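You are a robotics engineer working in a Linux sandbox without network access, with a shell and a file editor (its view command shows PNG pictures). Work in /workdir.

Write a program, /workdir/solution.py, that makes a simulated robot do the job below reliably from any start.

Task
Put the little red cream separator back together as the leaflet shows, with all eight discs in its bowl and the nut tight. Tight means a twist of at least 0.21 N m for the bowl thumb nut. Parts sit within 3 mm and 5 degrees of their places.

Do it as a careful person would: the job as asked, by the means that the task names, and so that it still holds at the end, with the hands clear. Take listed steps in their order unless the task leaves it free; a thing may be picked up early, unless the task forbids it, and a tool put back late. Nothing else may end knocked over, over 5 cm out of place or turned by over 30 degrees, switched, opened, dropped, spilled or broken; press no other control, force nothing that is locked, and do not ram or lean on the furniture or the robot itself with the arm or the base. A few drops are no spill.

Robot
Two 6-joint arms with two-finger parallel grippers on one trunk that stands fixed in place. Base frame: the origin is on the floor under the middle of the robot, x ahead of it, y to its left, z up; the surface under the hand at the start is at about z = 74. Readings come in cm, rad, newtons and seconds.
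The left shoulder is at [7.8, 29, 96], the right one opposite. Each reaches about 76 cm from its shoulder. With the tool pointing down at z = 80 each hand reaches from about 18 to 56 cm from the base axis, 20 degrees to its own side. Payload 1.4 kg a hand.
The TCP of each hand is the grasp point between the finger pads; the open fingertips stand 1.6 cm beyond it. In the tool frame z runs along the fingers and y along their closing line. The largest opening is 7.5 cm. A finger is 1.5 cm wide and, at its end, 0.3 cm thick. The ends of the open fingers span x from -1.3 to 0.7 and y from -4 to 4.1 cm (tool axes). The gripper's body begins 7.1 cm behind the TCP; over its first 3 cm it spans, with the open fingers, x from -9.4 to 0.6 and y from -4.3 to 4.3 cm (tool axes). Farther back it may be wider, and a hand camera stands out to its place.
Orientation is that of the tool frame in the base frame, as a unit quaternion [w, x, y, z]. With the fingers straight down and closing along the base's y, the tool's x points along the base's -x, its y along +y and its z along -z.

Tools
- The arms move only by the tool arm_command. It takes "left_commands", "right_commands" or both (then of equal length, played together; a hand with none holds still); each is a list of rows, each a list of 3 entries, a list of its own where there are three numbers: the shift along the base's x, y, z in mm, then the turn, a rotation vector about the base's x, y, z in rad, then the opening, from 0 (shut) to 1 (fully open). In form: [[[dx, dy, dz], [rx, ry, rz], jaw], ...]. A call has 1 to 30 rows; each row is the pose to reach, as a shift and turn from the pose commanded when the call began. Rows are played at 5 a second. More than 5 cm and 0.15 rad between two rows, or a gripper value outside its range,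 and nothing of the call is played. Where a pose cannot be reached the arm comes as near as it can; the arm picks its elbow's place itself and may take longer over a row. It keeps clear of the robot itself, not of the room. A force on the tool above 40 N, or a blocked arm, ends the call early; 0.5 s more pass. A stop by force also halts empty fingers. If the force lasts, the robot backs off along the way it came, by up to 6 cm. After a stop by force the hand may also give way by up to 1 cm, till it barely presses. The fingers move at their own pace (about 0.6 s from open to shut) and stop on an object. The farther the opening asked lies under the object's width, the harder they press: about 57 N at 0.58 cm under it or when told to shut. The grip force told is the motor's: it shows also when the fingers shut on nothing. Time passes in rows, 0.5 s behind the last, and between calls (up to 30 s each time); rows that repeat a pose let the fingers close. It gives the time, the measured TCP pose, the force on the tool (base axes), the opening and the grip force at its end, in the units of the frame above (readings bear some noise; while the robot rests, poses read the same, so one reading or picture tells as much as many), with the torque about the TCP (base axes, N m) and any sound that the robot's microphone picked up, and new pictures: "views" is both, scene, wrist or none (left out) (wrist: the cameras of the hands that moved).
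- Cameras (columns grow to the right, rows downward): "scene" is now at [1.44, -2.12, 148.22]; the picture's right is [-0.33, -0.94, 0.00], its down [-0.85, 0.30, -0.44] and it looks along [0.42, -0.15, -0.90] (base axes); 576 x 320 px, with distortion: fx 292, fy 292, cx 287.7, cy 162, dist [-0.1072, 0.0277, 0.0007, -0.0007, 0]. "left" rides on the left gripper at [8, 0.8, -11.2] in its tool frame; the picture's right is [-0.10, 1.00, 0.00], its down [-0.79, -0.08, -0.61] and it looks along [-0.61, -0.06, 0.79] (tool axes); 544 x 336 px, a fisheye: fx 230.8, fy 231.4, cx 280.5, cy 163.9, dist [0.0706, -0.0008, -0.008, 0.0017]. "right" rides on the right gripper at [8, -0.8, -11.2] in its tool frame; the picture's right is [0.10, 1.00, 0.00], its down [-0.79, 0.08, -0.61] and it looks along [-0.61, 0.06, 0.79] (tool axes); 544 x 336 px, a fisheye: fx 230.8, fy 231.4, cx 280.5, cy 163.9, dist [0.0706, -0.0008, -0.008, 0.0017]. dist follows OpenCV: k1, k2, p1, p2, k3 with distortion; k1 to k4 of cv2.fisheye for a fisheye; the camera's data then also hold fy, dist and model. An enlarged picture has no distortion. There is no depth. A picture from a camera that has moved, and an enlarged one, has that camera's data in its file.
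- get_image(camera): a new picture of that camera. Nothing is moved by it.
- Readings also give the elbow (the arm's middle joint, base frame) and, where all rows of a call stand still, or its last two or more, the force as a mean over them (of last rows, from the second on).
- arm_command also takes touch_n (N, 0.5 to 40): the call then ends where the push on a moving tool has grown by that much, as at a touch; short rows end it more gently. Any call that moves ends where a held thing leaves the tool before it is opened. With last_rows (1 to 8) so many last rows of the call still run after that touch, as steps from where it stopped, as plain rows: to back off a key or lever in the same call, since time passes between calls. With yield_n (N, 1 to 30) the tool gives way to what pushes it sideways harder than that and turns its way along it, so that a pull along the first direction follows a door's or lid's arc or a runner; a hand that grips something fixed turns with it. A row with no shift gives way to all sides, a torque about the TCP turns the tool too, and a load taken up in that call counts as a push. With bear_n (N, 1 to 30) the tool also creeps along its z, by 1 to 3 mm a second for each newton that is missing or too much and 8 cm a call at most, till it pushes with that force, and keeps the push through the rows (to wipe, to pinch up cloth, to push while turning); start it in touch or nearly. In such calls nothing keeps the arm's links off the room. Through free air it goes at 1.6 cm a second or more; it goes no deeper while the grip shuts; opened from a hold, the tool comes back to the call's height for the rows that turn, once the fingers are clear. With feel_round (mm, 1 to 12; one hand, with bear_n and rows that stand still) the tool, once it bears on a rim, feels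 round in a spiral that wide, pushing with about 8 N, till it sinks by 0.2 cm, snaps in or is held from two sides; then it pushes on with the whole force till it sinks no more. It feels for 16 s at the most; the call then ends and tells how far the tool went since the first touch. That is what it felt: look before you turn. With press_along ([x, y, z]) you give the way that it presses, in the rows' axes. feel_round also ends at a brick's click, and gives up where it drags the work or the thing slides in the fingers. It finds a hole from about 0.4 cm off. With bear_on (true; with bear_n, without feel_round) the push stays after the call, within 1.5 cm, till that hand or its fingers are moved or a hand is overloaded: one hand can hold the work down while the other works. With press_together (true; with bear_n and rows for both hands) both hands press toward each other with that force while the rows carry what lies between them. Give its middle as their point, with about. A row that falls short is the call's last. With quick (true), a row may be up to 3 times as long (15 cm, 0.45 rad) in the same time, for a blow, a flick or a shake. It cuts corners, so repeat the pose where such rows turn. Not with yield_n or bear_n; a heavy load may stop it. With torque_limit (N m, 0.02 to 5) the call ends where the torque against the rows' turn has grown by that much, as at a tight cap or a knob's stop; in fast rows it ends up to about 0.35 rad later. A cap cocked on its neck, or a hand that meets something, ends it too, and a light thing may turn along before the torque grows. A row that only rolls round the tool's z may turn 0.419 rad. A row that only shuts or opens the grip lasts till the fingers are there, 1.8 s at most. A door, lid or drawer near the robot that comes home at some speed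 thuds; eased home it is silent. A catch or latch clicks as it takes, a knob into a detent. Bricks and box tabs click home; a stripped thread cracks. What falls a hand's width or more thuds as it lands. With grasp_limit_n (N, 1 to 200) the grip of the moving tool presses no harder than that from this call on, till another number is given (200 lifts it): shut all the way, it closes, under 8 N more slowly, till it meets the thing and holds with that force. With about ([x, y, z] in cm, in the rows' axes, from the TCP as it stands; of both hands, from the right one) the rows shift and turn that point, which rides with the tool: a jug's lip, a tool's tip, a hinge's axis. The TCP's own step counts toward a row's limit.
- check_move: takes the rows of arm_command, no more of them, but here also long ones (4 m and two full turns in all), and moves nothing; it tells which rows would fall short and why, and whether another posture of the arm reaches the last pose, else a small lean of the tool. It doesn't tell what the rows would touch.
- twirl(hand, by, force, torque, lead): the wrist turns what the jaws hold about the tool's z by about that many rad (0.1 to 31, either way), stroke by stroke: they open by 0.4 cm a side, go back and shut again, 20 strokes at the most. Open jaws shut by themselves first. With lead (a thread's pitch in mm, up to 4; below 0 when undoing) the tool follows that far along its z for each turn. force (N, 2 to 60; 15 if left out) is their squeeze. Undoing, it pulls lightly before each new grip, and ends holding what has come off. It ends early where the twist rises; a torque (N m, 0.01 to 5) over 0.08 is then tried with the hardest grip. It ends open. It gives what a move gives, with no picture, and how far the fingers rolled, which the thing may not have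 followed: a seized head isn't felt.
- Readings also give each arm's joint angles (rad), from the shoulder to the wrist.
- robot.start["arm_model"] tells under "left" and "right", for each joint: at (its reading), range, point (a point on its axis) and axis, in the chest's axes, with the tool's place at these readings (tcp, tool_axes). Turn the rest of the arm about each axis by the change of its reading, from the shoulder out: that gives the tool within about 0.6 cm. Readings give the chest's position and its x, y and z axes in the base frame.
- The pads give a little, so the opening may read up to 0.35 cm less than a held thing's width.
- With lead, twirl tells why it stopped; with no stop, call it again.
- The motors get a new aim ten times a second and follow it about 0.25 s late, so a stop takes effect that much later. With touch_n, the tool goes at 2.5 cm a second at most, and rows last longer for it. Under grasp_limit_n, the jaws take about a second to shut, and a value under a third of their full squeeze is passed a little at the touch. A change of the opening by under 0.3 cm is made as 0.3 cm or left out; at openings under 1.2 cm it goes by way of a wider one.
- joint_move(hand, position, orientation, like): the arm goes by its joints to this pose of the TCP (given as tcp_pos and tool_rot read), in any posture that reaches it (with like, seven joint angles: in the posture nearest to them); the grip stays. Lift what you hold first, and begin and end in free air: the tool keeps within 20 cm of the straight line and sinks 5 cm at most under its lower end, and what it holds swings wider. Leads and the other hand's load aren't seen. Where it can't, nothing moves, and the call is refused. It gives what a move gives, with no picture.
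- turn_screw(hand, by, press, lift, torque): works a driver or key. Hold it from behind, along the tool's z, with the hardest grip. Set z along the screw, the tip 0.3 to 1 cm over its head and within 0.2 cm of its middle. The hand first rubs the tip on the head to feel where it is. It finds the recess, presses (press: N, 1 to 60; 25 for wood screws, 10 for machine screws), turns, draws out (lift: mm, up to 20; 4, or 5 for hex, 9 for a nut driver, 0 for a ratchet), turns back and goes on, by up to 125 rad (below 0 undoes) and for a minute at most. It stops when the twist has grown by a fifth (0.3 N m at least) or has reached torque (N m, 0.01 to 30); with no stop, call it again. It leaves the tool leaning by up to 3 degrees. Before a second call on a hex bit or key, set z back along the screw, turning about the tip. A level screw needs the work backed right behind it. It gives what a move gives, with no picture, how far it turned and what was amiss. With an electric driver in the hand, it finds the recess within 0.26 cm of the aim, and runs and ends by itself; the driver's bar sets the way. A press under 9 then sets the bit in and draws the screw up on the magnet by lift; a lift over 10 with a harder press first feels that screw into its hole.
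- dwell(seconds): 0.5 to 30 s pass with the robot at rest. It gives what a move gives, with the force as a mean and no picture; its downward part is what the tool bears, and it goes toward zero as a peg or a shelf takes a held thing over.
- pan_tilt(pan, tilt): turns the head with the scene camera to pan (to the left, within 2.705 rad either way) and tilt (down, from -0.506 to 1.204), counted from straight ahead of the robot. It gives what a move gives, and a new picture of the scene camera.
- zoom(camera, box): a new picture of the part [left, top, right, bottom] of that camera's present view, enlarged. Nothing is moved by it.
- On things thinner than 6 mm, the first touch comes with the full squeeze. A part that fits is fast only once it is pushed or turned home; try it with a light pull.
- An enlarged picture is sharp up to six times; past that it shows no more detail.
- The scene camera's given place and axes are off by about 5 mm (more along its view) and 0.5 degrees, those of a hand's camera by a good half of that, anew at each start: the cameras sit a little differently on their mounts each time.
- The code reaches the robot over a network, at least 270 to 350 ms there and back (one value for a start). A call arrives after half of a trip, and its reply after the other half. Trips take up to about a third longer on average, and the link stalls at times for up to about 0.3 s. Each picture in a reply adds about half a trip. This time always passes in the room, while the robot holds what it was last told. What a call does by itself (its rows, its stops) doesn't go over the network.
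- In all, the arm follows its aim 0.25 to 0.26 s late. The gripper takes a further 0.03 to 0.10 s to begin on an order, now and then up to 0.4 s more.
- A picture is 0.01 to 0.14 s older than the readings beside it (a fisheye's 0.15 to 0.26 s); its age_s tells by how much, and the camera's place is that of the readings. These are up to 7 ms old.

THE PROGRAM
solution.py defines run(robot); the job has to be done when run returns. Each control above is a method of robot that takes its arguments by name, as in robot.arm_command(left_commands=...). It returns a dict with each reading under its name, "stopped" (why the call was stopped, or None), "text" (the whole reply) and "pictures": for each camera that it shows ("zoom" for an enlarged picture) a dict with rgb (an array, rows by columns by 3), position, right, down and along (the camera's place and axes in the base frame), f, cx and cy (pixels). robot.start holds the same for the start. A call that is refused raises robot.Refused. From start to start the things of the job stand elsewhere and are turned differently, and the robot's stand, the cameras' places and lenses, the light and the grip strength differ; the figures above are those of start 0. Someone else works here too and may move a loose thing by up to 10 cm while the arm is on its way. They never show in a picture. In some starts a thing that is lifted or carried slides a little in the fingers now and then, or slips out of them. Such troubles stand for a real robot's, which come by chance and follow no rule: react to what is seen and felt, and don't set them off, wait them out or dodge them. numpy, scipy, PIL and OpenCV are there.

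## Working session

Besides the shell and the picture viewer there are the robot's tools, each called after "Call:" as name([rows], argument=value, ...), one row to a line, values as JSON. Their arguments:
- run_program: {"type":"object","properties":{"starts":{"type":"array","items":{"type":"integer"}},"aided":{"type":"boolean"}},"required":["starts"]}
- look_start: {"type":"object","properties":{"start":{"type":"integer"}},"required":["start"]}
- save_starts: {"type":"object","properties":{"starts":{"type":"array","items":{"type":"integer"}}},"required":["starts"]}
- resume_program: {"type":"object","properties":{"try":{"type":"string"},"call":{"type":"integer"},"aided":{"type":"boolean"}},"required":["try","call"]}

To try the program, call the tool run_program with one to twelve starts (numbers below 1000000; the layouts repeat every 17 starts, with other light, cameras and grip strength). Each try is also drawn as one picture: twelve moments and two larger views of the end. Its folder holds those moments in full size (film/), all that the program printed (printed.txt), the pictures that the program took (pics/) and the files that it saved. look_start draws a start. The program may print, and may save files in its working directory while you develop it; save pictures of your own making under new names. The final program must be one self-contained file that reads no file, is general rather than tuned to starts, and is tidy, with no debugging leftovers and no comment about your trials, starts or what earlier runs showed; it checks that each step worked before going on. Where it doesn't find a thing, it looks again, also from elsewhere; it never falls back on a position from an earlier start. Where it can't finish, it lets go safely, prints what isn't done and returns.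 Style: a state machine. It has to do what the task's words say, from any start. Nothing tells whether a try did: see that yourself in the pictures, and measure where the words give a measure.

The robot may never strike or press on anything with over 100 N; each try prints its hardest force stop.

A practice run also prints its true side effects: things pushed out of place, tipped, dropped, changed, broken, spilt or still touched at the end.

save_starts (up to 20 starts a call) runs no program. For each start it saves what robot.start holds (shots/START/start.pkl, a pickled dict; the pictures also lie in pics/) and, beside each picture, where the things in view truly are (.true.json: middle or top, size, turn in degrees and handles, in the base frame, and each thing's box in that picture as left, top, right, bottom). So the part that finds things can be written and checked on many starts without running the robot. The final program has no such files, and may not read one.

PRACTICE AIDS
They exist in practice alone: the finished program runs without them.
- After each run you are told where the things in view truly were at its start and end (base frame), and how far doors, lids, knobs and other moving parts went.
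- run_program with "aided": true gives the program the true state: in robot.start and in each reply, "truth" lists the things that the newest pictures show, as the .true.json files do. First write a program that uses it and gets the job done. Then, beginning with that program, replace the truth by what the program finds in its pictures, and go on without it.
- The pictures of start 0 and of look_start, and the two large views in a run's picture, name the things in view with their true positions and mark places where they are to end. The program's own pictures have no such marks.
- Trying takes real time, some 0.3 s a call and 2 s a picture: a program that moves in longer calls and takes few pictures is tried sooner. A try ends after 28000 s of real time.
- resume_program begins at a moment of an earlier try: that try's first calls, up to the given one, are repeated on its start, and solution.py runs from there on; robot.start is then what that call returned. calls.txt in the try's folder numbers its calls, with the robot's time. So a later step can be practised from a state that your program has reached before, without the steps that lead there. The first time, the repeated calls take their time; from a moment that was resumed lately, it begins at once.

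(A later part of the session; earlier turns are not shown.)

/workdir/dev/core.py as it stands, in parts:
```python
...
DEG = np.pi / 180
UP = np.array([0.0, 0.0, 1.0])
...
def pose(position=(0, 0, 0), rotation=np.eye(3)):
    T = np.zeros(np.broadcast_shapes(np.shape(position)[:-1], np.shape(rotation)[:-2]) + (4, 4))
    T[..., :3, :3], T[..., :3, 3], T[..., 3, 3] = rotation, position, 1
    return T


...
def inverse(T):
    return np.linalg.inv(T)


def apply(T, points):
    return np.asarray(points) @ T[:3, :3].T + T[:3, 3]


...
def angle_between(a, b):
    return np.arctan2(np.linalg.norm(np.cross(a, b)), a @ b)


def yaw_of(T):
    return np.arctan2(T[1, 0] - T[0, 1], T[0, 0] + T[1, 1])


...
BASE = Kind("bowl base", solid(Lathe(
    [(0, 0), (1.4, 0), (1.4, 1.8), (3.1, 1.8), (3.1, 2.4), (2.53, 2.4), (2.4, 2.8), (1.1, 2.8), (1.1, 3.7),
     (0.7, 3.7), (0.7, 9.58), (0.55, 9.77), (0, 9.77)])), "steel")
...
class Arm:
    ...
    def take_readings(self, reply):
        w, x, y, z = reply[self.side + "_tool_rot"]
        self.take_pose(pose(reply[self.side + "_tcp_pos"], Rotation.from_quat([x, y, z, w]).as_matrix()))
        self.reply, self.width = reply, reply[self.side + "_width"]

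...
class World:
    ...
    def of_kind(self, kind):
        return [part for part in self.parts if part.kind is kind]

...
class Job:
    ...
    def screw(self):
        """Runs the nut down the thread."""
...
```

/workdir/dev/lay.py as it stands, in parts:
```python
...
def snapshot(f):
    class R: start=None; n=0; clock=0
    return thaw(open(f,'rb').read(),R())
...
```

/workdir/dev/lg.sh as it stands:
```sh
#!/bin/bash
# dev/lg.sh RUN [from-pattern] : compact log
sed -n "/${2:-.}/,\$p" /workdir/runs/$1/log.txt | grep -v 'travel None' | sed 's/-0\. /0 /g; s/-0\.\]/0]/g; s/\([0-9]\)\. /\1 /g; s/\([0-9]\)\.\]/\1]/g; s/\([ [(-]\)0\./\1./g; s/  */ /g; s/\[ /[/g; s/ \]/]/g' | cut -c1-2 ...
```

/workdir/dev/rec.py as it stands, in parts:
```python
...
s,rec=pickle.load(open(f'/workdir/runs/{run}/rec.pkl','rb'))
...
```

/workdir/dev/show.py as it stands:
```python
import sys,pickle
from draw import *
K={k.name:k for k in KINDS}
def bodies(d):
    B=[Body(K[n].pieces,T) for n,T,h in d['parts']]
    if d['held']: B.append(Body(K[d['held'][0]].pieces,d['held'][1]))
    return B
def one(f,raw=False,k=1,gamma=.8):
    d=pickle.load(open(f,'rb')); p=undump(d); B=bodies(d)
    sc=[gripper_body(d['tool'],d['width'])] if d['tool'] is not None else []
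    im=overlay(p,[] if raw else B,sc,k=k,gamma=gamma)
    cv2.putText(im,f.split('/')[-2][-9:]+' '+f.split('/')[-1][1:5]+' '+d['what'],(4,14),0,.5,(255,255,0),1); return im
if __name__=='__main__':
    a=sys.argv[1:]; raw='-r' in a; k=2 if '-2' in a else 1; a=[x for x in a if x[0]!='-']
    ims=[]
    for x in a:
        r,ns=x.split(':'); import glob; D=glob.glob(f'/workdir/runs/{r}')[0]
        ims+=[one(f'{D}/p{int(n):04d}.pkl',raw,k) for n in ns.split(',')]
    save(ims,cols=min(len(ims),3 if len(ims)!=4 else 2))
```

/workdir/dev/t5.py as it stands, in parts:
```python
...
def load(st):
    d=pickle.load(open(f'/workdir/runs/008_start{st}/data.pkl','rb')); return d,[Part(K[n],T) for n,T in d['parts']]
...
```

View /workdir/dev/out/a.png

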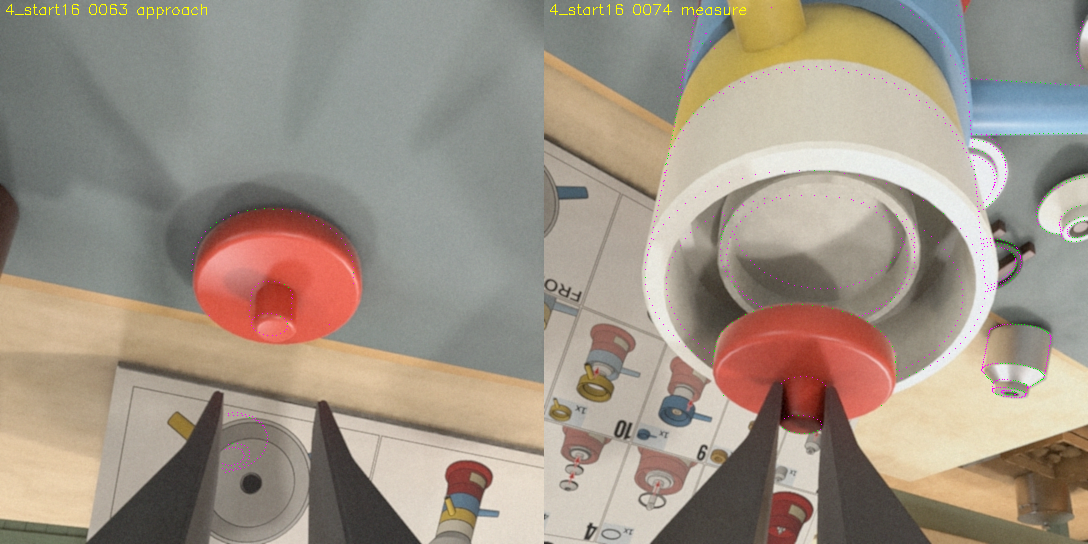

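```bash
cd /workdir; cat dev/src/b_vision.py
```

```text
# ---------------------------------------------------------------- pictures

def camera_pose(data):
    return pose(data["position"], orthonormal([data["right"], data["down"], data["along"]]))


class Picture:
    """An image with its camera; T holds the camera's right, down and viewing axes."""

    def __init__(self, data):
        self.T = camera_pose(data)
        self.focal = np.array([data["f"], data.get("fy", data["f"])])
        self.centre = np.array([data["cx"], data["cy"]])
        self.lens, self.k = data.get("model"), data.get("dist")
        self.rgb = np.asarray(data["rgb"])[..., :3]
        self.size = np.array(self.rgb.shape[1::-1])
        self.tone = cv2.GaussianBlur(16 * np.sqrt(self.rgb.astype(np.float32) + 8), (0, 0), 0.8)
        self.grain = 3 + 3 * float(np.median(np.linalg.norm(self.tone[::4, 1::4] - self.tone[::4, :-1:4], axis=-1)))
        self.maps = {}

    @property
    def eye(self):
        return self.T[:3, 3]

    def project(self, points):
        local = (np.asarray(points) - self.eye) @ self.T[:3, :3]
        k = self.k
        if self.lens == "fisheye":
            r = np.linalg.norm(local[..., :2], axis=-1, keepdims=True) + 1e-9
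            t = np.arctan2(r, local[..., 2:])
            plane = local[..., :2] / r * t * (1 + k[0] * t ** 2 + k[1] * t ** 4 + k[2] * t ** 6 + k[3] * t ** 8)
        else:
            plane = local[..., :2] / np.maximum(local[..., 2:], 1e-3)
            if self.lens is not None:
                r2 = np.minimum((plane ** 2).sum(-1, keepdims=True), 3)
                skew = np.array([k[3], k[2]])
                plane = plane * (1 + k[0] * r2 + k[1] * r2 ** 2 + 2 * (plane @ skew)[..., None]) + r2 * skew
        return plane * self.focal + self.centre

    def shows(self, pixels, margin=3):
        return ((pixels > margin) & (pixels < self.size - 1 - margin)).all(-1)

    def sample(self, pixels, image=None):
        flat = pixels.reshape(-1, 2).astype(np.float32)
        grid = np.resize(flat, (len(flat) // 1024 + 1, 1024, 2))
        values = cv2.remap(self.tone if image is None else image, grid, None, cv2.INTER_LINEAR,
                           borderMode=cv2.BORDER_REPLICATE)
        return values.reshape(-1, 3)[:len(flat)].reshape(*pixels.shape[:-1], 3)

    def coloured(self, pixels, colour):
        """Tells which pixels have the colour."""
        if colour not in self.maps:
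            smooth = cv2.blur(self.rgb, (2, 2)).astype(np.float32)
            self.maps[colour] = np.pad(COLOURS[colour](*smooth.transpose(2, 0, 1)), 1)
        at = np.clip(pixels + 1.5, 0, self.size + 1).astype(int)
        return self.maps[colour][at[..., 1], at[..., 0]]

    def trace(self, points, tangents):
        """Pixels of outline points and the outline's normals there."""
        pixels = self.project(points)
        return pixels, unit(self.project(points + 0.01 * tangents) - pixels)[:, ::-1] * [-1, 1]

    def edges(self, pixels, normals, reach):
        """Offset along each normal to the likeliest edge within reach, and its strength (0 to 1)."""
        offsets = np.arange(-reach - 1, reach + 1.01, 0.5)
        line = pixels[:, None] + offsets[:, None] * normals[:, None]
        aside = 1.5 * normals[:, None, ::-1] * [1, -1]
        left, middle, right = self.sample(np.stack([line - aside, line, line + aside]))
        mean = (left + middle + right) / 3
        across = np.linalg.norm(mean[:, 2:] - mean[:, :-2], axis=-1)
        along = np.linalg.norm(right - left, axis=-1)[:, 2:-2] / 3
        before, here, after = across[:, :-2], across[:, 1:-1], across[:, 2:]
        sharp = np.maximum(here - 1.5 * along, 0) * (here >= before) * (here > after)
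        strength = sharp ** 2 / (sharp ** 2 + self.grain ** 2)
        best = np.arange(len(pixels)), (strength * np.exp(-(offsets[2:-2] / reach) ** 2)).argmax(1)
        bend = np.minimum(before[best] - 2 * here[best] + after[best], -1e-6)
        fine = np.clip(0.25 * (before[best] - after[best]) / bend, -0.5, 0.5)
        return offsets[2:-2][best[1]] + fine, strength[best] * self.shows(pixels)

    def evidence(self, pixels, normals, blur):
        """How much more than its surroundings the picture has of edges with these normals."""
        if blur not in self.maps:
            gx, gy = [cv2.Sobel(self.tone, cv2.CV_32F, *order) / 8 for order in ((1, 0), (0, 1))]
            xx, yy, xy = [(a * b).sum(2) for a, b in ((gx, gx), (gy, gy), (gx, gy))]
            energy = xx + yy + 1e-6
            strength, cos2, sin2 = energy / (energy + self.grain ** 2), (xx - yy) / energy, 2 * xy / energy
            layers = []
            for angle in np.arange(8) * np.pi / 4:
                fit = np.square(np.square(0.5 + 0.5 * (cos2 * float(np.cos(angle)) + sin2 * float(np.sin(angle)))))
                layer = cv2.GaussianBlur(strength * fit, (0, 0), blur)
                layers.append(layer - cv2.blur(layer, (int(10 * blur) | 1,) * 2))
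            self.maps[blur] = np.pad(np.stack(layers), ((0, 0), (1, 1), (1, 1)))
        direction = np.round(np.arctan2(normals[..., 1], normals[..., 0]) * 8 / np.pi).astype(int) % 8
        at = np.clip(pixels + 1.5, 0, self.size + 1).astype(int)
        return self.maps[blur][direction, at[..., 1], at[..., 0]]


# ---------------------------------------------------------------- fitting outlines

@dataclass
class Fit:
    twist: np.ndarray     # lays the bodies on what the picture shows
    info: np.ndarray      # information that the picture gives about the twist
    support: float        # share of the visible outline that lies on edges
    count: int            # visible outline points


def visible_outline(picture, bodies, screens, margin=3):
    points, tangents = [np.zeros((0, 3))], [np.zeros((0, 3))]
    for body in bodies:
        p, t = body.outline(picture.eye)
        seen = picture.shows(picture.project(p), margin) & ((p - picture.eye) @ picture.T[:3, 2] > 1)
        p, t = p[seen], t[seen]
        for other in itertools.chain(bodies, screens):
            if other is not body and len(p):
                seen = ~other.hides(p + 0.03 * unit(picture.eye - p), picture.eye)
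                p, t = p[seen], t[seen]
        points.append(p)
        tangents.append(t)
    return np.concatenate(points), np.concatenate(tangents)


def displaced(bodies, move):
    return [Body(body.pieces, move @ body.T) for body in bodies]


def pixel_rates(picture, points, pivot):
    """Derivative of the pixels by a twist about the pivot: points by 2 by 6."""
    here = picture.project(points)
    shift = np.stack([picture.project(points + 1e-3 * axis) - here for axis in np.eye(3)], -1) * 1e3
    return np.concatenate([shift, np.cross((points - pivot)[:, None], shift)], -1)


def snap(picture, outline, pivot, prior, twist, reaches):
    """Draws an outline, given at twist zero, onto the edges.  prior: information about the twist."""
    points, tangents = outline
    noise = 1.0 + len(points) / 100
    info = np.zeros((6, 6))
    for reach in reaches:
        move = motion(twist, pivot)
        moved = apply(move, points)
        pixels, normals = picture.trace(moved, tangents @ move[:3, :3].T)
        offset, strength = picture.edges(pixels, normals, reach)
        rates = np.einsum("ni,nij->nj", normals, pixel_rates(picture, moved, pivot + twist[:3]))
        step, scale = np.zeros(6), max(0.8, reach / 2.5)
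        for _ in range(4):
            weighted = rates.T * (strength / (1 + ((offset - rates @ step) / scale) ** 2) ** 2 / noise)
            info = weighted @ rates
            step = np.linalg.solve(info + prior, weighted @ offset - prior @ twist)
        twist = twist + step
    agreement = strength * np.exp(-0.5 * ((offset - rates @ step) / 0.9) ** 2)
    return twist, info, float(agreement.mean())


def guesses(picture, outline, pivot, covariance, count):
    """Twists within the covariance at which the outline falls on many edges, best first."""
    thin = max(1, len(outline[0]) // 300)
    points, tangents = outline[0][::thin], outline[1][::thin]
    rates = pixel_rates(picture, points, pivot)
    root = np.linalg.cholesky(covariance)
    values, vectors = np.linalg.eigh(np.einsum("nia,nib->ab", rates @ root, rates @ root) / len(points))
    blur = 2.0 if values[-1] < 20 ** 2 else 3.0
    ranges = [np.arange(-n, n + 1) * 1.4 * blur / sigma for sigma in np.sqrt(values[-4:] + 1e-9)
              for n in [min(int(2.7 * sigma / (1.4 * blur)), 30)]]
    grid = np.stack(np.meshgrid(*ranges), -1).reshape(-1, 4)
    grid = grid[np.argsort((grid ** 2).sum(1))[:30000]]
    grid = grid[(grid ** 2).sum(1) < 3.2 ** 2]
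    twists = grid @ (root @ vectors[:, -4:]).T
    pixels, normals = picture.trace(points, tangents)
    scores = np.concatenate([picture.evidence(pixels + np.einsum("nij,kj->kni", rates, chunk), normals, blur).mean(1)
                             for chunk in np.array_split(twists, len(twists) // 2000 + 1)])
    scores = scores * (1 - 0.015 * (grid ** 2).sum(1))
    chosen = []
    while len(chosen) < count and scores.max() > -np.inf:
        best = scores.argmax()
        chosen.append(twists[best])
        scores[(grid - grid[best]) ** 2 @ values[-4:] < (2.5 * blur) ** 2] = -np.inf
    return chosen


def match(picture, bodies, screens, pivot, covariance, tries=3):
    """Fits the bodies as one rigid group to the picture.  The screens hide them and stay put."""
    prior = np.linalg.inv(covariance)
    outline = visible_outline(picture, bodies, screens)
    if len(outline[0]) < 20:
        return Fit(np.zeros(6), np.zeros((6, 6)), 0.0, 0)
    coarse = [part[::max(1, len(part) // 400)] for part in outline]
    starts = guesses(picture, outline, pivot, covariance, tries) if tries else [np.zeros(6)]
    results = [snap(picture, coarse, pivot, prior, start, (7, 5, 4, 3, 2)) for start in starts]
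    twist = max(results, key=lambda r: r[2] - 0.002 * r[0] @ prior @ r[0])[0]
    move = motion(twist, pivot)
    points, tangents = visible_outline(picture, displaced(bodies, move), screens)
    if len(points) < 20:
        return Fit(np.zeros(6), np.zeros((6, 6)), 0.0, 0)
    outline = apply(inverse(move), points), tangents @ move[:3, :3]
    twist, info, support = snap(picture, outline, pivot, prior, twist, (3, 2, 2))
    return Fit(twist, info, support, len(points))



def search(picture, kind, guess, reach, count):
    """Likely poses of a part, best first: the guess, shifted level by up to reach (x, y)."""
    centre = guess[:3, 3]
    distance = np.linalg.norm(centre - picture.eye)
    tile = distance / 7
    cells = int(np.ceil(picture.focal[0] / 7 / 3.5))
    steps = (np.arange(cells) + 0.5) * tile / cells - tile / 2
    offsets = np.stack(np.meshgrid(steps, steps, 0), -1).reshape(-1, 3)
    places, scores = [np.zeros((0, 3))], [np.zeros(0)]
    for x, y in itertools.product(*[np.arange(-r + tile / 2, r + tile / 2, tile) for r in reach]):
        body = Body(solid(kind.shape), pose((x, y, 0)) @ guess)
        if not picture.shows(picture.project(body.middle), -picture.focal[0] / 14):
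            continue
        surface = body.surface(picture.eye)
        surface = surface[::max(1, len(surface) // 24)]
        share = picture.coloured(picture.project(surface + offsets[:, None]), kind.colour).mean(1)
        likely = share > 0.4
        if likely.any():
            points, tangents = body.outline(picture.eye)
            thin = max(1, len(points) // 100)
            pixels, normals = picture.trace(points[::thin], tangents[::thin])
            shifts = picture.project(body.middle + offsets[likely]) - picture.project(body.middle)
            places.append(body.position + offsets[likely])
            scores.append(picture.evidence(pixels + shifts[:, None], normals, 2.0).mean(1) * share[likely])
    places, scores = np.concatenate(places), np.concatenate(scores)
    best = []
    while len(best) < count and len(scores) and scores.max() > 0.02:
        place = places[scores.argmax()]
        best.append(pose(place, guess[:3, :3]))
        scores[np.linalg.norm(places - place, axis=1) < 0.7 * kind.shape.radius] = 0
    return best


# ---------------------------------------------------------------- what is known, and how well

class Belief:
    """One Kalman filter over the errors of all its members: arms, scene camera and parts.

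    A measured quantity is given as rates: for each member, its derivative by that member's error.
    """

    def __init__(self):
        self.slots, self.covariance = {}, np.zeros((0, 0))

    def matrix(self, rates):
        matrix = np.zeros((len(next(iter(rates.values()))), len(self.covariance)))
        for member, block in rates.items():
            matrix[:, self.slots[member]] = block
        return matrix

    def uncertainty(self, rates):
        matrix = self.matrix(rates)
        return matrix @ self.covariance @ matrix.T

    def renew(self, member, noise, rates=None):
        """From now on the member's error is this quantity plus noise."""
        if member not in self.slots:
            self.slots[member] = slice(len(self.covariance), len(self.covariance) + len(noise))
            self.covariance = np.pad(self.covariance, (0, len(noise)))
        slot = self.slots[member]
        change = np.eye(len(self.covariance))
        change[slot] = self.matrix(rates) if rates else 0
        self.covariance = change @ self.covariance @ change.T
        self.covariance[slot, slot] += noise

    def loosen(self, member, noise):
        self.covariance[self.slots[member], self.slots[member]] += noise

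    def update(self, rates, prior, fit):
        """Takes in a fit that was made with this prior: the quantity's uncertainty plus the fit's own noise."""
        gain = self.covariance @ self.matrix(rates).T @ np.linalg.inv(prior)
        self.covariance -= gain @ (prior - np.linalg.inv(np.linalg.inv(prior) + fit.info)) @ gain.T
        self.covariance = (self.covariance + self.covariance.T) / 2
        step = gain @ fit.twist
        for member, slot in self.slots.items():
            member.correct(step[slot])
```

```bash
cd /workdir; cat dev/src/a_geometry.py; cat dev/draw.py
```

```text
"""Puts the little cream separator together as its leaflet shows.

All parts are solids of revolution.  Their outlines are fitted to the edges in the pictures: the
scene camera maps the table, and the hand cameras calibrate the arms, measure each part before it
is gripped, while it is held and after it is seated.  Lengths are in cm, poses are 4 x 4 matrices
in the base frame.
"""
import itertools
from dataclasses import dataclass

import cv2
import numpy as np
from scipy.spatial import ConvexHull
from scipy.spatial.transform import Rotation

DEG = np.pi / 180
UP = np.array([0.0, 0.0, 1.0])


# ---------------------------------------------------------------- rigid motions

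def pose(position=(0, 0, 0), rotation=np.eye(3)):
    T = np.zeros(np.broadcast_shapes(np.shape(position)[:-1], np.shape(rotation)[:-2]) + (4, 4))
    T[..., :3, :3], T[..., :3, 3], T[..., 3, 3] = rotation, position, 1
    return T


def turn(vector):
    return Rotation.from_rotvec(vector).as_matrix()


def rotation_vector(R):
    return Rotation.from_matrix(R).as_rotvec()


def orthonormal(axes):
    """The rotation whose columns come nearest to the three axes."""
    u, _, v = np.linalg.svd(np.array(axes, float).T)
    return u @ v


def inverse(T):
    return np.linalg.inv(T)


def apply(T, points):
    return np.asarray(points) @ T[:3, :3].T + T[:3, 3]


def apply_all(poses, points):
    """Each of an array of poses applied to all the points."""
    return points @ poses[:, :3, :3].transpose(0, 2, 1) + poses[:, None, :3, 3]


def raised(T, height):
    """The pose moved straight up."""
    return pose(UP * height) @ T


def spin(angle):
    return pose(rotation=turn(np.multiply.outer(angle, UP)))


def motion(twist, pivot):
    """The rigid motion that turns about the pivot by twist[3:] and then shifts by twist[:3]."""
    R = turn(twist[3:])
    return pose(pivot + twist[:3] - pivot @ R.T, R)


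def twist_of(D, pivot):
    return np.r_[apply(D, pivot) - pivot, rotation_vector(D[:3, :3])]


def twist_to(T, goal):
    """Shift and turn that lead from one pose to another."""
    return twist_of(goal @ inverse(T), T[:3, 3])


def sizes(twist):
    """The level shift, the upright shift and the turn of a twist."""
    return np.array([np.linalg.norm(twist[:2]), abs(twist[2]), np.linalg.norm(twist[3:])])


def unit(v):
    return v / (np.linalg.norm(v, axis=-1, keepdims=True) + 1e-12)


def wrap(angle):
    return (angle + np.pi) % (2 * np.pi) - np.pi


def swing(a, b):
    """The smallest rotation that takes direction a to direction b."""
    axis = np.cross(a, b)
    return turn(unit(axis) * np.arctan2(np.linalg.norm(axis), a @ b))


def angle_between(a, b):
    return np.arctan2(np.linalg.norm(np.cross(a, b)), a @ b)


def yaw_of(T):
    return np.arctan2(T[1, 0] - T[0, 1], T[0, 0] + T[1, 1])


def carried(offset):
    """Turns a twist about one point into the same twist about the point at this offset from it."""
    matrix = np.eye(6)
    matrix[:3, 3:] = np.cross(np.eye(3), offset).T
    return matrix


def spread(shift, angle, axes=None):
    """Covariance of a twist from its standard deviations, given along the axes."""
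    sigma = np.r_[np.broadcast_to(shift, 3), np.broadcast_to(angle, 3)]
    frame = np.kron(np.eye(2), np.eye(3) if axes is None else axes)
    return frame @ np.diag(sigma ** 2) @ frame.T


# ---------------------------------------------------------------- shapes

class Lathe:
    """A solid of revolution about z.  Its profile runs counter-clockwise in the (r, z) plane."""

    def __init__(self, profile, smooth=()):
        self.start = np.array(profile, float)
        self.end = np.roll(self.start, -1, 0)
        self.length = np.linalg.norm(self.end - self.start, axis=1)
        self.along = unit(self.end - self.start)
        self.normal = self.along[:, ::-1] * [1, -1]
        self.radius, self.height = self.start.max(0)
        self.middle = UP * self.height / 2
        corners = unit(self.normal + np.roll(self.normal, 1, 0))
        circles = []
        for i, (corner, outward) in enumerate(zip(self.start, corners)):
            if corner[0] > 0 and i not in smooth:
                count = int(np.clip(corner[0] * 24, 24, 96))
                angles = (np.arange(count) + 0.5) * 2 * np.pi / count
                circles.append((self.revolve(corner, angles), self.revolve((1, 0), angles + np.pi / 2),
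                                self.revolve(outward, angles)))
        self.circles = [np.concatenate(column) for column in zip(*circles)]

    @staticmethod
    def revolve(rz, angle):
        r, z = np.asarray(rz, float).T
        return np.stack(np.broadcast_arrays(r * np.cos(angle), r * np.sin(angle), z), -1)

    def outline(self, eye):
        """Points and tangents of the creases and silhouettes that are seen from the eye."""
        pieces = [self.circles]
        distance, azimuth = np.hypot(eye[0], eye[1]) + 1e-9, np.arctan2(eye[1], eye[0])
        for start, along, normal, length in zip(self.start, self.along, self.normal, self.length):
            if normal[0] < 0.05 or length < 0.25:
                continue
            cosine = (normal[0] * start[0] + normal[1] * (start[1] - eye[2])) / (normal[0] * distance)
            if abs(cosine) < 0.98:
                count = int(length / 0.2)
                rz = start + np.outer((np.arange(count) + 0.5) * length / count, along)
                for side in (-1, 1):
                    angles = np.full(count, azimuth + side * np.arccos(cosine))
                    pieces.append([self.revolve(v, angles) for v in (rz, along, normal)])
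        points, tangents, outward = [np.concatenate(column) for column in zip(*pieces)]
        seen = ~self.hides(points + 0.012 * outward, eye)
        return points[seen], tangents[seen]

    def surface(self, eye):
        """Points spread evenly over the faces that are seen from the eye."""
        area = np.cumsum(self.length * (self.start[:, 0] + self.end[:, 0]))
        k = np.arange(240)
        face = np.searchsorted(area, (k + 0.5) / len(k) * area[-1])
        rz = self.start[face] + (self.end - self.start)[face] * (0.25 + 0.5 * (k * 0.7549 % 1))[:, None]
        points = self.revolve(rz + 0.012 * self.normal[face], k * 2.39996)
        return points[~self.hides(points, eye)]

    def hides(self, points, eye):
        """Tells for each point whether the solid lies between it and the eye."""
        ray = eye - points
        z, dz = points[:, 2:], ray[:, 2:] + 1e-9
        pp, pd, dd = [(a[:, :2] * b[:, :2]).sum(1, keepdims=True)
                      for a, b in ((points, points), (points, ray), (ray, ray))]
        low, high = np.minimum(self.start, self.end), np.maximum(self.start, self.end)
        flat = low[:, 1] == high[:, 1]
        t = (low[flat, 1] - z) / dz
        r2 = pp + 2 * t * pd + t * t * dd
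        hit = ((t > 0) & (t < 1) & (r2 >= low[flat, 0] ** 2) & (r2 <= high[flat, 0] ** 2)).any(1)
        cone = ~flat & (high[:, 0] > 0)
        slope = self.along[cone, 0] / self.along[cone, 1]
        r, dr = self.start[cone, 0] + slope * (z - self.start[cone, 1]), slope * dz
        a, b = dd - dr * dr + 1e-12, pd - r * dr
        square = b * b - a * (pp - r * r)
        root = np.sqrt(np.maximum(square, 0))
        for t in ((root - b) / a, (-root - b) / a):
            level = z + t * dz
            hit |= ((square > 0) & (t > 0) & (t < 1) & (level >= low[cone, 1]) & (level <= high[cone, 1])).any(1)
        return hit

    def distance(self, points):
        """Distance of the points from the solid, negative inside; only a lower bound where it is large."""
        rz = np.stack([np.hypot(points[..., 0], points[..., 1]), points[..., 2]], -1)
        distance = np.maximum(rz[..., 0] - self.radius, np.abs(rz[..., 1] - self.height / 2) - self.height / 2)
        near = distance < 6
        faces = self.start[:, 0] + self.end[:, 0] > 0
        way, along, length = rz[near][:, None] - self.start[faces], self.along[faces], self.length[faces]
        gaps = np.linalg.norm(way - np.clip((way * along).sum(2), 0, length)[..., None] * along, axis=2)
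        level = (way[..., 1] > 0) != (way[..., 1] > length * along[:, 1])
        crossings = level & ((way * self.normal[faces]).sum(2) * along[:, 1] < 0)
        distance[near] = gaps.min(1) * (1 - 2 * (crossings.sum(1) % 2))
        return distance


class Wire:
    """Straight edges that hide nothing."""

    def __init__(self, corners, step=0.6):
        points, tangents = [], []
        for a, b in zip(np.array(corners[:-1], float), np.array(corners[1:], float)):
            count = max(1, int(np.linalg.norm(b - a) / step))
            points.append(a + np.outer((np.arange(count) + 0.5) / count, b - a))
            tangents.append(np.tile(unit(b - a), (count, 1)))
        self.points, self.tangents = np.concatenate(points), np.concatenate(tangents)

    def outline(self, eye):
        return self.points, self.tangents

    def hides(self, points, eye):
        return np.zeros(len(points), bool)

    def distance(self, points):
        return np.full(points.shape[:-1], np.inf)


class Block:
    """A convex solid without an outline."""

    def __init__(self, corners, margin=0.0):
        self.planes = ConvexHull(corners).equations - [0, 0, 0, margin]

    def hides(self, points, eye):
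        height = points @ self.planes[:, :3].T + self.planes[:, 3]
        rate = (eye - points) @ self.planes[:, :3].T + 1e-12
        t = -height / rate
        return np.where(rate < 0, t, 0).max(1).clip(0) < np.where(rate > 0, t, 1).min(1).clip(None, 1)

    def distance(self, points):
        return (points @ self.planes[:, :3].T + self.planes[:, 3]).max(-1)


class Body:
    """Shapes that are fixed to each other, at a pose."""

    def __init__(self, pieces, T):
        self.pieces, self.T = pieces, T

    @property
    def position(self):
        return self.T[:3, 3]

    @property
    def axis(self):
        return self.T[:3, 2]

    @property
    def top(self):
        return self.points()[:, 2].max()

    def points(self):
        """Points round the body's creases."""
        return np.concatenate([apply(frame, shape.circles[0][::5]) for shape, frame, _ in self.placed()
                               if isinstance(shape, Lathe)])

    @property
    def middle(self):
        shape, offset = self.pieces[0]
        return apply(self.T @ offset, shape.middle)

    def placed(self):
        for shape, offset in self.pieces:
            frame = self.T @ offset
            yield shape, frame, inverse(frame)

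    def outline(self, eye):
        points, tangents = [], []
        for k, (shape, frame, back) in enumerate(self.placed()):
            p, t = shape.outline(apply(back, eye))
            p, t = apply(frame, p), t @ frame[:3, :3].T
            seen = ~Body(self.pieces[:k] + self.pieces[k + 1:], self.T).hides(p, eye)
            points.append(p[seen])
            tangents.append(t[seen])
        return np.concatenate(points), np.concatenate(tangents)

    def surface(self, eye):
        shape, frame, back = next(self.placed())
        return apply(frame, shape.surface(apply(back, eye)))

    def hides(self, points, eye):
        hit = np.zeros(len(points), bool)
        for shape, _, back in self.placed():
            local, origin = apply(back, points), apply(back, eye)
            near = np.ones(len(points), bool)
            if isinstance(shape, Lathe):
                miss = np.linalg.norm(np.cross(shape.middle - origin, unit(local - origin)), axis=1)
                near = miss < np.hypot(shape.radius, shape.height / 2)
            if near.any():
                hit[near] |= shape.hides(local[near], origin)
        return hit

    def distance(self, points):
        return np.min([shape.distance(apply(back, points)) for shape, _, back in self.placed()], 0)


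def solid(shape):
    return [(shape, np.eye(4))]

from core import *
def overlay(pic,bodies,screens=(),k=2,crop=None,gamma=.8):
    im=cv2.resize((255*(pic.rgb/255.)**gamma).astype(np.uint8),None,fx=k,fy=k,interpolation=cv2.INTER_CUBIC)
    P,T=visible_outline(pic,list(bodies),list(screens))
    if len(P):
        u,n=pic.trace(P,T); off,s=pic.edges(u,n,2)
        for (x,y),o,w in zip((u+.5)*k-.5,off,s):
            im[int(round(y)):int(round(y))+1+(k>2),int(round(x)):int(round(x))+1+(k>2)]=(0,255,0) if w*np.exp(-.5*(o/.9)**2)>.4 else (255,0,255)
    if crop is not None:
        c=(pic.project(crop[0])*k).astype(int); h=crop[1]//2; im=np.pad(im,((h,h),(h,h),(0,0)))[c[1]:c[1]+2*h,c[0]:c[0]+2*h]
    return im
def save(ims,cols=3,name='/workdir/dev/out/a.png'):
    h=max(i.shape[0] for i in ims); w=max(i.shape[1] for i in ims)
    ims=[np.pad(i,((0,h-i.shape[0]),(0,w-i.shape[1]),(0,0))) for i in ims]; ims+=[ims[0]*0]*(-len(ims)%cols)
    cv2.imwrite(name,np.vstack([np.hstack(ims[i:i+cols]) for i in range(0,len(ims),cols)])[:,:,::-1])
def undump(d):
    if isinstance(d['rgb'],bytes): d['rgb']=cv2.imdecode(np.frombuffer(d['rgb'],np.uint8),1)
    p=Picture(dict(rgb=d['rgb'],position=d['T'][:3,3],right=d['T'][:3,0],down=d['T'][:3,1],along=d['T'][:3,2],f=d['f'][0],fy=d['f'][1],cx=d['c'][0],cy=d['c'][1],model=d['lens'],dist=d['k'])); p.source=None; return p
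```

```bash
cd /workdir; dev/lg.sh 024_start0 "brace" | cut -c1-200 | tail -48
```

```text
 [114 269s] closed 3.02 -.02 .00 .01 F[-2 0 0] g12
 [115 279s] twist 18 -.03 .11 .10 [-.14 .12 -.38] [.3 -.2 1.3] .01 -.10 -.03 F[-1 -1 1] g11
 [118 288s] verify fit(.55/87 [-.02 -.04 -.03] [.3 .2 0]) [-.02 0 -.02] [1.7 .7 0] base[41 -10 86.2] t0 y-114.0 hood[41.1 -10 87.1] t0 y-100.0
 [120 292s] closed 2.83 -.01 -.04 .04 F[0 -1 0] g16
 [121 304s] twist 18 -.04 .16 .07 [-.09 -.01 -.29] [-.3 -.6 1.1] .04 -.03 -.07 F[-2 -2 1] g16
 [124 313s] verify fit(.54/87 [0 -.06 -.05] [-.5 -.3 0]) [-.02 -.05 -.07] [1.2 .4 0] base[41 -10 86.2] t0 y-116.0 hood[41.1 -10 87.1] t1 y-100.0
 [127 318s] closed 2.83 .02 -.02 .04 F[1 1 1] g14
 [128 330s] twist 18 -.09 .11 .04 [.01 -.15 .06] [-.1 -.6 .8] .04 .04 .02 F[2 0 3] g14
 [131 339s] verify fit(.57/83 [.01 -.02 -.06] [0 .1 0]) [-.01 -.07 -.13] [1.3 .5 0] base[41 -10 86.2] t0 y-117.0 hood[41.1 -10.1 87.1] t1 y-100.0
 [133 343s] closed 2.86 -.02 .09 -.03 F[2 0 -1] g16
 [134 354s] twist 18 -.07 .08 .06 [-.05 -.12 -.2] [-.2 -.1 .9] .06 -.02 .00 F[-1 -1 0] g15
 [137 362s] verify fit(.59/84 [-.01 .02 -.09] [.1 .1 0]) [-.01 -.05 -.21] [1.4 .6 0] base[41 -10 86.2] t0 y-118.0 hood[41.1 -10.1 87.1] t1 y-100.0
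 [139 366s] closed 2.83 .01 -.03 -.03 F[1 0 0] g14
 [140 376s] twist 18 -.12 .01 .07 [-.03 -.23 -.24] [-.5 -.5 1.2] .05 .02 .04 F[1 -1 2] g13
 [143 385s] verify fit(.56/84 [-.01 .02 -.1] [0 -.1 0]) [-.02 -.03 -.3] [1.5 .5 0] base[41 -10 86.2] t0 y-119.0 hood[41.1 -10.1 87.1] t1 y-100.0
 [145 389s] closed 2.83 .01 -.01 -.01 F[-1 -1 0] g15
 [146 399s] twist 18 -.05 .01 .09 [-.03 -.08 -.15] [-.6 -.3 1.2] -.01 -.03 .00 F[3 1 3] g15
 [149 407s] verify fit(.52/84 [.01 -.02 -.05] [.1 0 0]) [-.01 -.05 -.35] [1.5 .5 0] base[41 -10 86.2] t0 y-120.0 hood[41.1 -10.1 87.1] t1 y-100.0
 [151 412s] closed 2.83 .04 -.03 .00 F[1 1 1] g14
 [152 423s] twist 18 -.13 .01 .07 [.05 -.26 -.06] [-.4 -.3 .7] .02 .01 -.04 F[0 0 2] g15
 [155 432s] verify fit(.59/87 [.01 .02 -.11] [.3 -.1 0]) [.01 -.03 -.45] [1.8 .4 0] base[41 -10 86.2] t0 y-121.0 hood[41.1 -10.1 87.1] t1 y-100.0
 [157 436s] closed 2.86 .01 .05 .01 F[1 -1 -1] g15
 [158 447s] twist 18 -.08 .04 .05 [-.03 -.12 -.28] [-.4 -.4 1.1] .04 .00 -.04 F[-1 -2 1] g15
 [161 456s] verify fit(.57/84 [0 -.02 -.05] [.1 -.4 0]) [.01 -.05 -.5] [1.9 0 0] base[41 -10 86.2] t0 y-122.0 hood[41.1 -10.1 87.1] t1 y-100.0
 [163 460s] closed 2.83 -.01 .01 -.01 F[1 0 0] g15
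 [164] STOP stopped in row 7 (right hand): the torque grew by the amount asked; the commanded pose is now the measured one
 [164 463s] twist 2 -.04 .04 -.07 [.1 .12 .1] [-.1 -.8 -1.6] .05 .03 -.02 F[0 0 1] g14
 [169 469s] verify fit(.61/87 [.01 .02 -.05] [.3 .1 0]) [.02 -.03 -.54] [2.2 .1 0] base[41 -10.1 86.2] t0 y-122.0 hood[41.1 -10.1 87.1] t1 y-100.0
 [171 474s] closed 3.05 .01 -.04 .00 F[-1 0 0] g9
 [172 484s] twist 18 -.05 -.02 .06 [-.03 -.09 -.07] [-.2 -.3 1.1] .02 -.01 -.03 F[0 0 2] g9
 [175 493s] verify fit(.56/87 [0 -.01 -.06] [-.1 -.4 0]) [.02 -.04 -.6] [2.2 -.2 0] base[41 -10.1 86.2] t0 y-123.0 hood[41.1 -10.1 87.1] t1 y-100.0
 [177 497s] closed 3.02 -.01 .00 .00 F[1 0 1] g13
 [178 508s] twist 18 -.04 .05 .06 [-.06 -.24 -.24] [-.7 -.5 .8] .05 -.01 .00 F[1 -1 0] g13
 [183 519s] verify fit(.55/87 [.01 -.02 -.07] [-.1 -.1 0]) [.03 -.05 -.67] [2.1 -.3 0] base[41 -10.1 86.2] t0 y-127.0 hood[41.1 -10.1 87.1] t1 y-100.0
 [185 523s] closed 3.02 .01 .06 -.02 F[1 1 0] g12
 [186 533s] twist 18 -.03 -.06 .05 [-.05 -.12 -.12] [-.7 -.6 .9] -.01 -.03 .02 F[-1 -2 1] g11
 [189 541s] verify fit(.57/87 [.01 -.03 -.04] [-.3 0 0]) [.04 -.09 -.71] [1.8 -.3 0] base[41 -10.1 86.2] t0 y-129.0 hood[41.1 -10.1 87.1] t1 y-100.0
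 [191 546s] closed 3.00 -.01 -.04 .00 F[0 0 0] g11
 [192 556s] twist 18 -.05 .04 .16 [.01 -.26 -.09] [-.6 -.7 1.5] .01 -.01 -.07 F[2 0 3] g10
 [195 564s] verify fit(.55/87 [-.03 .05 -.09] [-.3 -.2 0]) [.01 -.05 -.8] [1.6 -.5 0] base[41 -10 86.2] t0 y-133.0 hood[41.1 -10.1 87.1] t0 y-100.0
 [197 569s] closed 2.83 .00 -.02 .02 F[-2 -1 0] g14
 [198] STOP stopped in row 22 (right hand): the held thing left the tool; the commanded pose is now the measured one
-> recover
 [198 576s] setback keeps slipping out of the fingers
-> look_around
 [202 586s] around False base[41 -9.9 86.2] t1 y-133.0 hood[41 -10 87.1] t1 y-100.0
-> look_elsewhere
FAILURE not found: thumb nut
```

```bash
cd /workdir; cat dev/rec.py; python3 - <<'E'
import pickle,numpy as np
for run,ns in (('024_start0',(192,197,198,199,200)),('024_start9',None)):
    s,R=pickle.load(open(f'runs/{run}/rec.pkl','rb'))
    if ns is None:
        k=[n for n,name,a,r in R if r.get('stopped') and 'left the tool' in r['stopped']][0]; ns=(k-1,k)
    for n,name,a,r in R:
        if n in ns: print(run,n,name,{k:(len(v) if isinstance(v,list) else v) for k,v in a.items()}); print(r['text'][:1200] if r.get('stopped') else {k:r[k] for k in r if 'width' in k or 'grip_force' in k or 'torque' in k})
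E
dev/lg.sh 024_start9 "brace" | cut -c1-130 | tail -16; cat runs/024_start0/printed.txt | tail -30
```

```text
import pickle,sys,numpy as np
run,side,a,b=sys.argv[1],sys.argv[2],int(sys.argv[3]),int(sys.argv[4])
s,rec=pickle.load(open(f'/workdir/runs/{run}/rec.pkl','rb'))
f=lambda x,n=2:' '.join('%g'%round(v,n) for v in x) if x is not None else '-'
for n,name,k,r in rec:
    if a<=n<=b:
        rows=k.get(side+'_commands')
        if name=='arm_command' and not rows: print(n,'other'); continue
        if name!='arm_command': print(n,name); continue
        print(n,'%.0fs'%r['clock'],len(rows),'d[%s|%s] j%.2f'%(f(rows[-1][0],0),f(np.degrees(rows[-1][1]),0),rows[-1][2]),'p[%s]'%f(r[side+'_tcp_pos']),'F[%s]'%f(r[side+'_force'],0),'M[%s]'%f(r[side+'_wrist_torque']),'w%.2f'%r[side+'_width'],'q[%s]'%f(np.array(r[side+'_joint angles'])[[0,1,3,4,5,6]]),(r['stopped'] or '')[:50],'REACH' if 'out of reach' in r['text'] else '')
024_start0 192 arm_command {'right_commands': 29, 'torque_limit': 0.15}
{'left_wrist_torque': [0.01, -0.01, -0.07], 'left_width': 5.86, 'left_grip_force': 27.6, 'right_wrist_torque': [-0.05, 0.04, 0.16], 'right_width': 2.83, 'right_grip_force': 9.8}
024_start0 197 arm_command {'right_commands': 2, 'grasp_limit_n': 15}
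{'left_wrist_torque': [0.01, -0.03, 0.0], 'left_width': 5.86, 'left_grip_force': 27.3, 'right_wrist_torque': [0.0, -0.02, 0.02], 'right_width': 2.83, 'right_grip_force': 14.2}
024_start0 198 arm_command {'right_commands': 29, 'torque_limit': 0.15}
clock: 575.5
left_tcp_pos: [39.41, -10.05, 87.49]
left_tool_rot: [0.657, 0.232, 0.674, -0.245]
left_force: [-0.2, 0.7, 0.5]
left_wrist_torque: [-0.06, -0.03, 0.01]
left_width: 5.86
left_grip_force: 27.3
left_joint angles: [0.958, 0.724, 0.0, 2.288, -1.424, 1.843, 0.03]
left_elbow: [17.21, 14.11, 115.79]
right_tcp_pos: [42.72, -11.23, 92.09]
right_tool_rot: [0.123, 0.352, 0.927, -0.035]
right_force: [-0.4, -0.1, 0.1]
right_wrist_torque: [0.0, 0.03, 0.01]
right_width: 0.0
right_grip_force: 43.4
right_joint angles: [0.469, 0.511, 0.0, 1.395, 1.119, 1.801, 1.18]
right_elbow: [19.32, -23.3, 119.01]
right joints allow a turn about the tool's z of: [0.873, -3.316]
chest position: [0.01, 0.01, 96.0]
chest axes: [[1.0, 0.0, 0.0], [0.0, 1.0, 0.0], [0.0, 0.0, 1.0]]
head pan, tilt: [-0.15, 1.0]
stopped in row 22 (right hand): the held thing left the tool; the commanded pose is now the measured one
024_start0 199 arm_command {'right_commands': 2}
{'left_wrist_torque': [-0.02, 0.03, 0.03], 'left_width': 5.86, 'left_grip_force': 27.6, 'right_wrist_torque': [0.0, -0.04, -0.02], 'right_width': 4.27, 'right_grip_force': 0.0}
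024_start0 200 arm_command {'right_commands': 7}
{'left_wrist_torque': [-0.01, 0.03, -0.02], 'left_width': 5.86, 'left_grip_force': 27.5, 'right_wrist_torque': [-0.05, -0.05, -0.05], 'right_width': 4.27, 'right_grip_force': 0.1}
024_start9 175 arm_command {'right_commands': 2, 'grasp_limit_n': 15}
{'left_wrist_torque': [0.03, 0.22, -0.08], 'left_width': 5.85, 'left_grip_force': 28.8, 'right_wrist_torque': [0.03, -0.09, 0.04], 'right_width': 2.86, 'right_grip_force': 16.2}
024_start9 176 arm_command {'right_commands': 29, 'torque_limit': 0.15}
clock: 529.4
left_tcp_pos: [39.25, -19.75, 88.78]
left_tool_rot: [0.561, 0.467, 0.501, -0.465]
left_force: [-0.4, 0.4, 0.8]
left_wrist_torque: [0.06, -0.01, -0.02]
left_width: 5.85
left_grip_force: 28.9
left_joint angles: [0.82, 0.92, 0.0, 1.834, -1.26, 0.949, -0.012]
left_elbow: [21.68, 13.19, 111.99]
right_tcp_pos: [42.36, -21.26, 92.2]
right_tool_rot: [0.16, 0.351, 0.921, -0.059]
right_force: [-4.2, -1.6, -1.2]
right_wrist_torque: [-0.04, -0.03, 0.03]
right_width: 0.0
right_grip_force: 0.5
right_joint angles: [0.269, 0.319, 0.0, 1.67, 0.958, 1.855, 0.969]
right_elbow: [15.9, -27.29, 121.1]
right joints allow a turn about the tool's z of: [1.047, -3.142]
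chest position: [-0.01, -0.01, 96.01]
chest axes: [[1.0, 0.0, 0.0], [0.0, 1.0, 0.0], [0.0, 0.0, 1.0]]
head pan, tilt: [-0.152, 0.998]
stopped in row 23 (right hand): the held thing left the tool; the commanded pose is now the measured one
 [158 463s] twist 18 .02 -.07 .02 [.08 -.05 -.08] [-.1 0 .5] .00 .08 -.03 F[-1 0 2] g11
 [161 471s] verify fit(.61/80 [.03 -.05 -.05] [-.2 -.3 0]) [.09 -.22 -.55] [-.7 -.3 0] base[41.1 -20.1 86.2] t0 y-114.0 hood[41.2 
 [163 475s] closed 2.84 -.03 -.05 .03 F[0 0 0] g16
 [164 485s] twist 18 .01 .01 .02 [.08 -.24 -.07] [.3 -.4 .6] .05 .12 -.01 F[-1 0 2] g15
 [167 494s] verify fit(.62/80 [.01 -.04 -.03] [-.3 0 0]) [.1 -.25 -.58] [-1 -.4 0] base[41.1 -20.1 86.2] t0 y-115.0 hood[41.2 -20.
 [169 498s] closed 2.84 .01 .03 -.04 F[3 0 0] g16
 [170 509s] twist 18 .02 -.02 .12 [.04 -.27 -.15] [-.1 -.2 1.3] -.03 .16 -.09 F[2 1 2] g15
 [173 518s] verify fit(.63/80 [-.01 .02 -.07] [-.3 -.2 0]) [.1 -.24 -.65] [-1.3 -.6 0] base[41.1 -20.1 86.2] t1 y-115.0 hood[41.1 
 [175 522s] closed 2.86 .03 -.09 .04 F[-1 0 0] g16
 [176] STOP stopped in row 23 (right hand): the held thing left the tool; the commanded pose is now the measured one
-> recover
 [176 529s] setback keeps slipping out of the fingers
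-> look_around
 [180 538s] around False base[40.9 -20.1 86.2] t2 y-116.0 hood[41 -20.1 87.1] t2 y-20.0
-> look_elsewhere
FAILURE not found: thumb nut
FAILURE not found: thumb nut | step 18 real 4022 s
```

```bash
cd /workdir/dev; python3 show.py -r 024_start0:118,195; ls ../runs/024_start0/film
```

```text
00_0s.png
01_41s.png
02_63s.png
03_89s.png
04_119s.png
05_155s.png
06_203s.png
07_255s.png
08_330s.png
09_399s.png
10_497s.png
11_603s.png
```

View /workdir/dev/out/a.png

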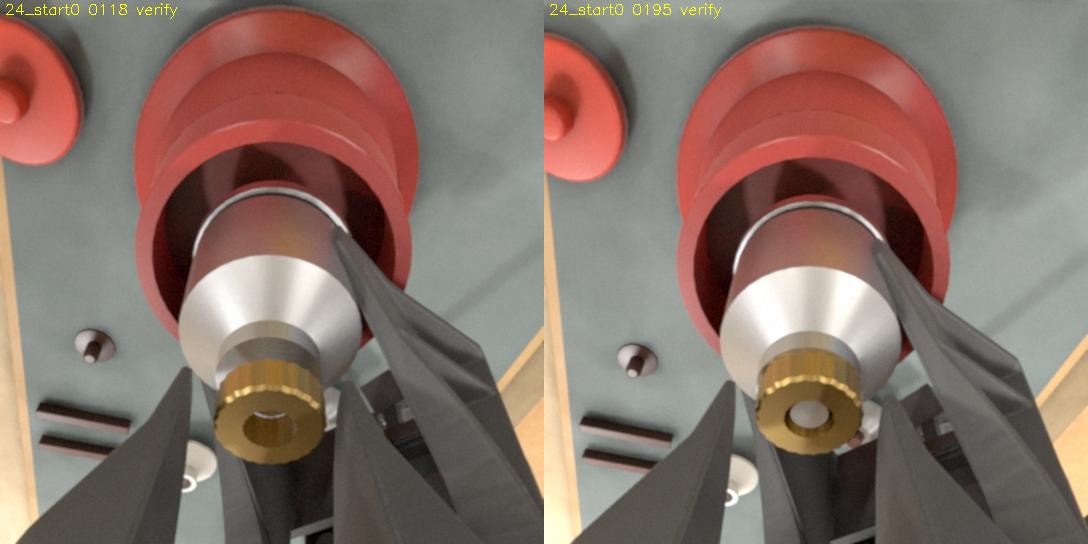

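```bash
cd /workdir/dev; cat lay.py; ls ../runs/024_start0/*.bin | tail -4; cat > t25.py <<'E'
import sys,glob
from lay import *
for run,ns in (('024_start0',(114,115,185,186,191,192,196,197,198)),('024_start9',(169,170,174,175,176))):
    job=snapshot(glob.glob(f'../runs/{run}/s*screw.bin')[0]); arm=job.arm
    s,R=pickle.load(open(f'../runs/{run}/rec.pkl','rb'))
    base=job.world.of_kind(BASE)[0]
    print(run,'base',base.position,'stroke',len(job.stroke),'tilt',angle_between(job.stroke[0][:3,2],-UP)/DEG)
    for n,name,a,r in R:
        if n in ns and 'right_tcp_pos' in r:
            arm.take_readings(r); T=inverse(pose(base.position))@arm.tool
            tips=apply(T,[(0.48,0,1.51),(-.51,0,1.46),(-1.49,0,.46)])
            ax=apply(inverse(T),[(0,0,9.5)])[0]
            print(n,'w',r['right_width'],'tips z',tips[:,2].round(2),'axis in tool',ax.round(2),'head %.0f'%(yaw_of(T@np.diag([-1,1,-1,1]))/DEG), r['right_force'])
E
python3 t25.py
```

```text
import json,pickle,glob,sys
exec(open('/workdir/dev/core.py').read()); exec(open('/workdir/dev/dbg.py').read())
K={k.name:k for k in KINDS}; K['separator stand']=STAND
def snapshot(f):
    class R: start=None; n=0; clock=0
    return thaw(open(f,'rb').read(),R())
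REL={BASE:[(8.5,13)],RING:[(9,21.5)],DIVIDER:[(1.2,21.5)],DISC:[(x,y) for x in(-14,-6.5) for y in(13.5,21.5,29.5,37.5)],SKIM_SPOUT:[(-12.5,-15)],CREAM_SPOUT:[(-.5,-15)],FLOAT:[(10,-13)],PLUG:[(9.5,-22)],NUT:[(1.2,36.5)],HOOD:[(7.5,39)],CHAMBER:[(-15,-37)],TANK:[(4,-37)]}
def layout(i):
    d={}
    for c in ['scene','left','right']:
        for t in json.load(open(f'/workdir/shots/{i}/pics/000_{c}.true.json'))['things']: d[t['name']]=t
    class R: start=pickle.load(open(f'/workdir/shots/{i}/start.pkl','rb')); n=0; clock=0
    job=Job(R); w=job.world; st=d['separator stand']; S=pose((*st['centre'][:2],MAT))@spin((st['yaw']+90)*DEG)
    w.parts=[Part(STAND,S@spin(np.pi))]; w.stand.seated=True
    for k,ps in REL.items():
        for p in ps:
            T=S@pose((*p,k.rest))@spin(-90*DEG)
            if k in(HOOD,CHAMBER,TANK,BASE) and k.name in d: T[:2,3]=d[k.name]['centre'][:2]
            w.parts.append(Part(k,T))
            if k.holder: w.put_in_holder(w.parts[-1])
    for a in w.arms: a.calibrated=True; a.take_pose(a.parked())
    job.take_over=lambda a:setattr(job,'arm',a)
    return job
../runs/024_start0/s0077_18-verify.bin
../runs/024_start0/s0078_18-brace.bin
../runs/024_start0/s0110_18-reach_nut.bin
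../runs/024_start0/s0112_18-screw.bin
024_start0 base [40.69 -9.94 81.37] stroke 19 tilt 9.999999999999998
114 w 3.02 tips z [ 9.06  9.27 10.42] axis in tool [0.02 0.01 1.14] head 101 [-2.0, -0.4, 0.1]
115 w 2.86 tips z [ 8.91  9.13 10.29] axis in tool [-0.36  0.11  1.06] head -78 [-0.7, -0.8, 0.7]
185 w 3.02 tips z [ 9.23  9.44 10.59] axis in tool [-0.05 -0.08  1.32] head 101 [0.9, 1.2, 0.0]
186 w 3.02 tips z [ 9.09  9.33 10.5 ] axis in tool [-0.06  0.11  1.2 ] head -79 [-1.0, -1.7, 1.3]
191 w 3.0 tips z [ 9.22  9.43 10.58] axis in tool [-0.11 -0.07  1.32] head 100 [-0.3, -0.5, 0.3]
192 w 2.83 tips z [ 9.13  9.37 10.54] axis in tool [0.1  0.07 1.21] head -78 [2.5, 0.2, 2.7]
196 w 4.34 tips z [ 9.27  9.48 10.63] axis in tool [-0.13 -0.18  1.38] head 100 [-1.6, -2.1, -1.3]
197 w 2.83 tips z [ 9.27  9.48 10.63] axis in tool [-0.01 -0.07  1.36] head 101 [-1.5, -0.9, -0.5]
198 w 0.0 tips z [ 9.25  9.56 10.79] axis in tool [2.15 0.02 0.78] head -38 [-0.4, -0.1, 0.1]
024_start9 base [ 41.34 -20.4   81.35] stroke 19 tilt 14.999999999999998
169 w 2.84 tips z [ 9.23  9.54 10.76] axis in tool [-0.19 -0.05  1.41] head 111 [2.6, 0.1, 0.5]
170 w 2.82 tips z [ 9.12  9.42 10.64] axis in tool [0.21 0.12 1.19] head -68 [2.0, 0.9, 1.5]
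174 w 4.33 tips z [ 9.07  9.38 10.6 ] axis in tool [-0.13 -0.04  1.23] head 111 [5.6, 2.1, 1.1]
175 w 2.86 tips z [ 9.11  9.42 10.64] axis in tool [-0.1  -0.14  1.26] head 111 [-1.0, 0.2, -0.4]
176 w 0.0 tips z [ 9.37  9.76 11.03] axis in tool [2.09 0.23 0.79] head -40 [-4.2, -1.6, -1.2]
```

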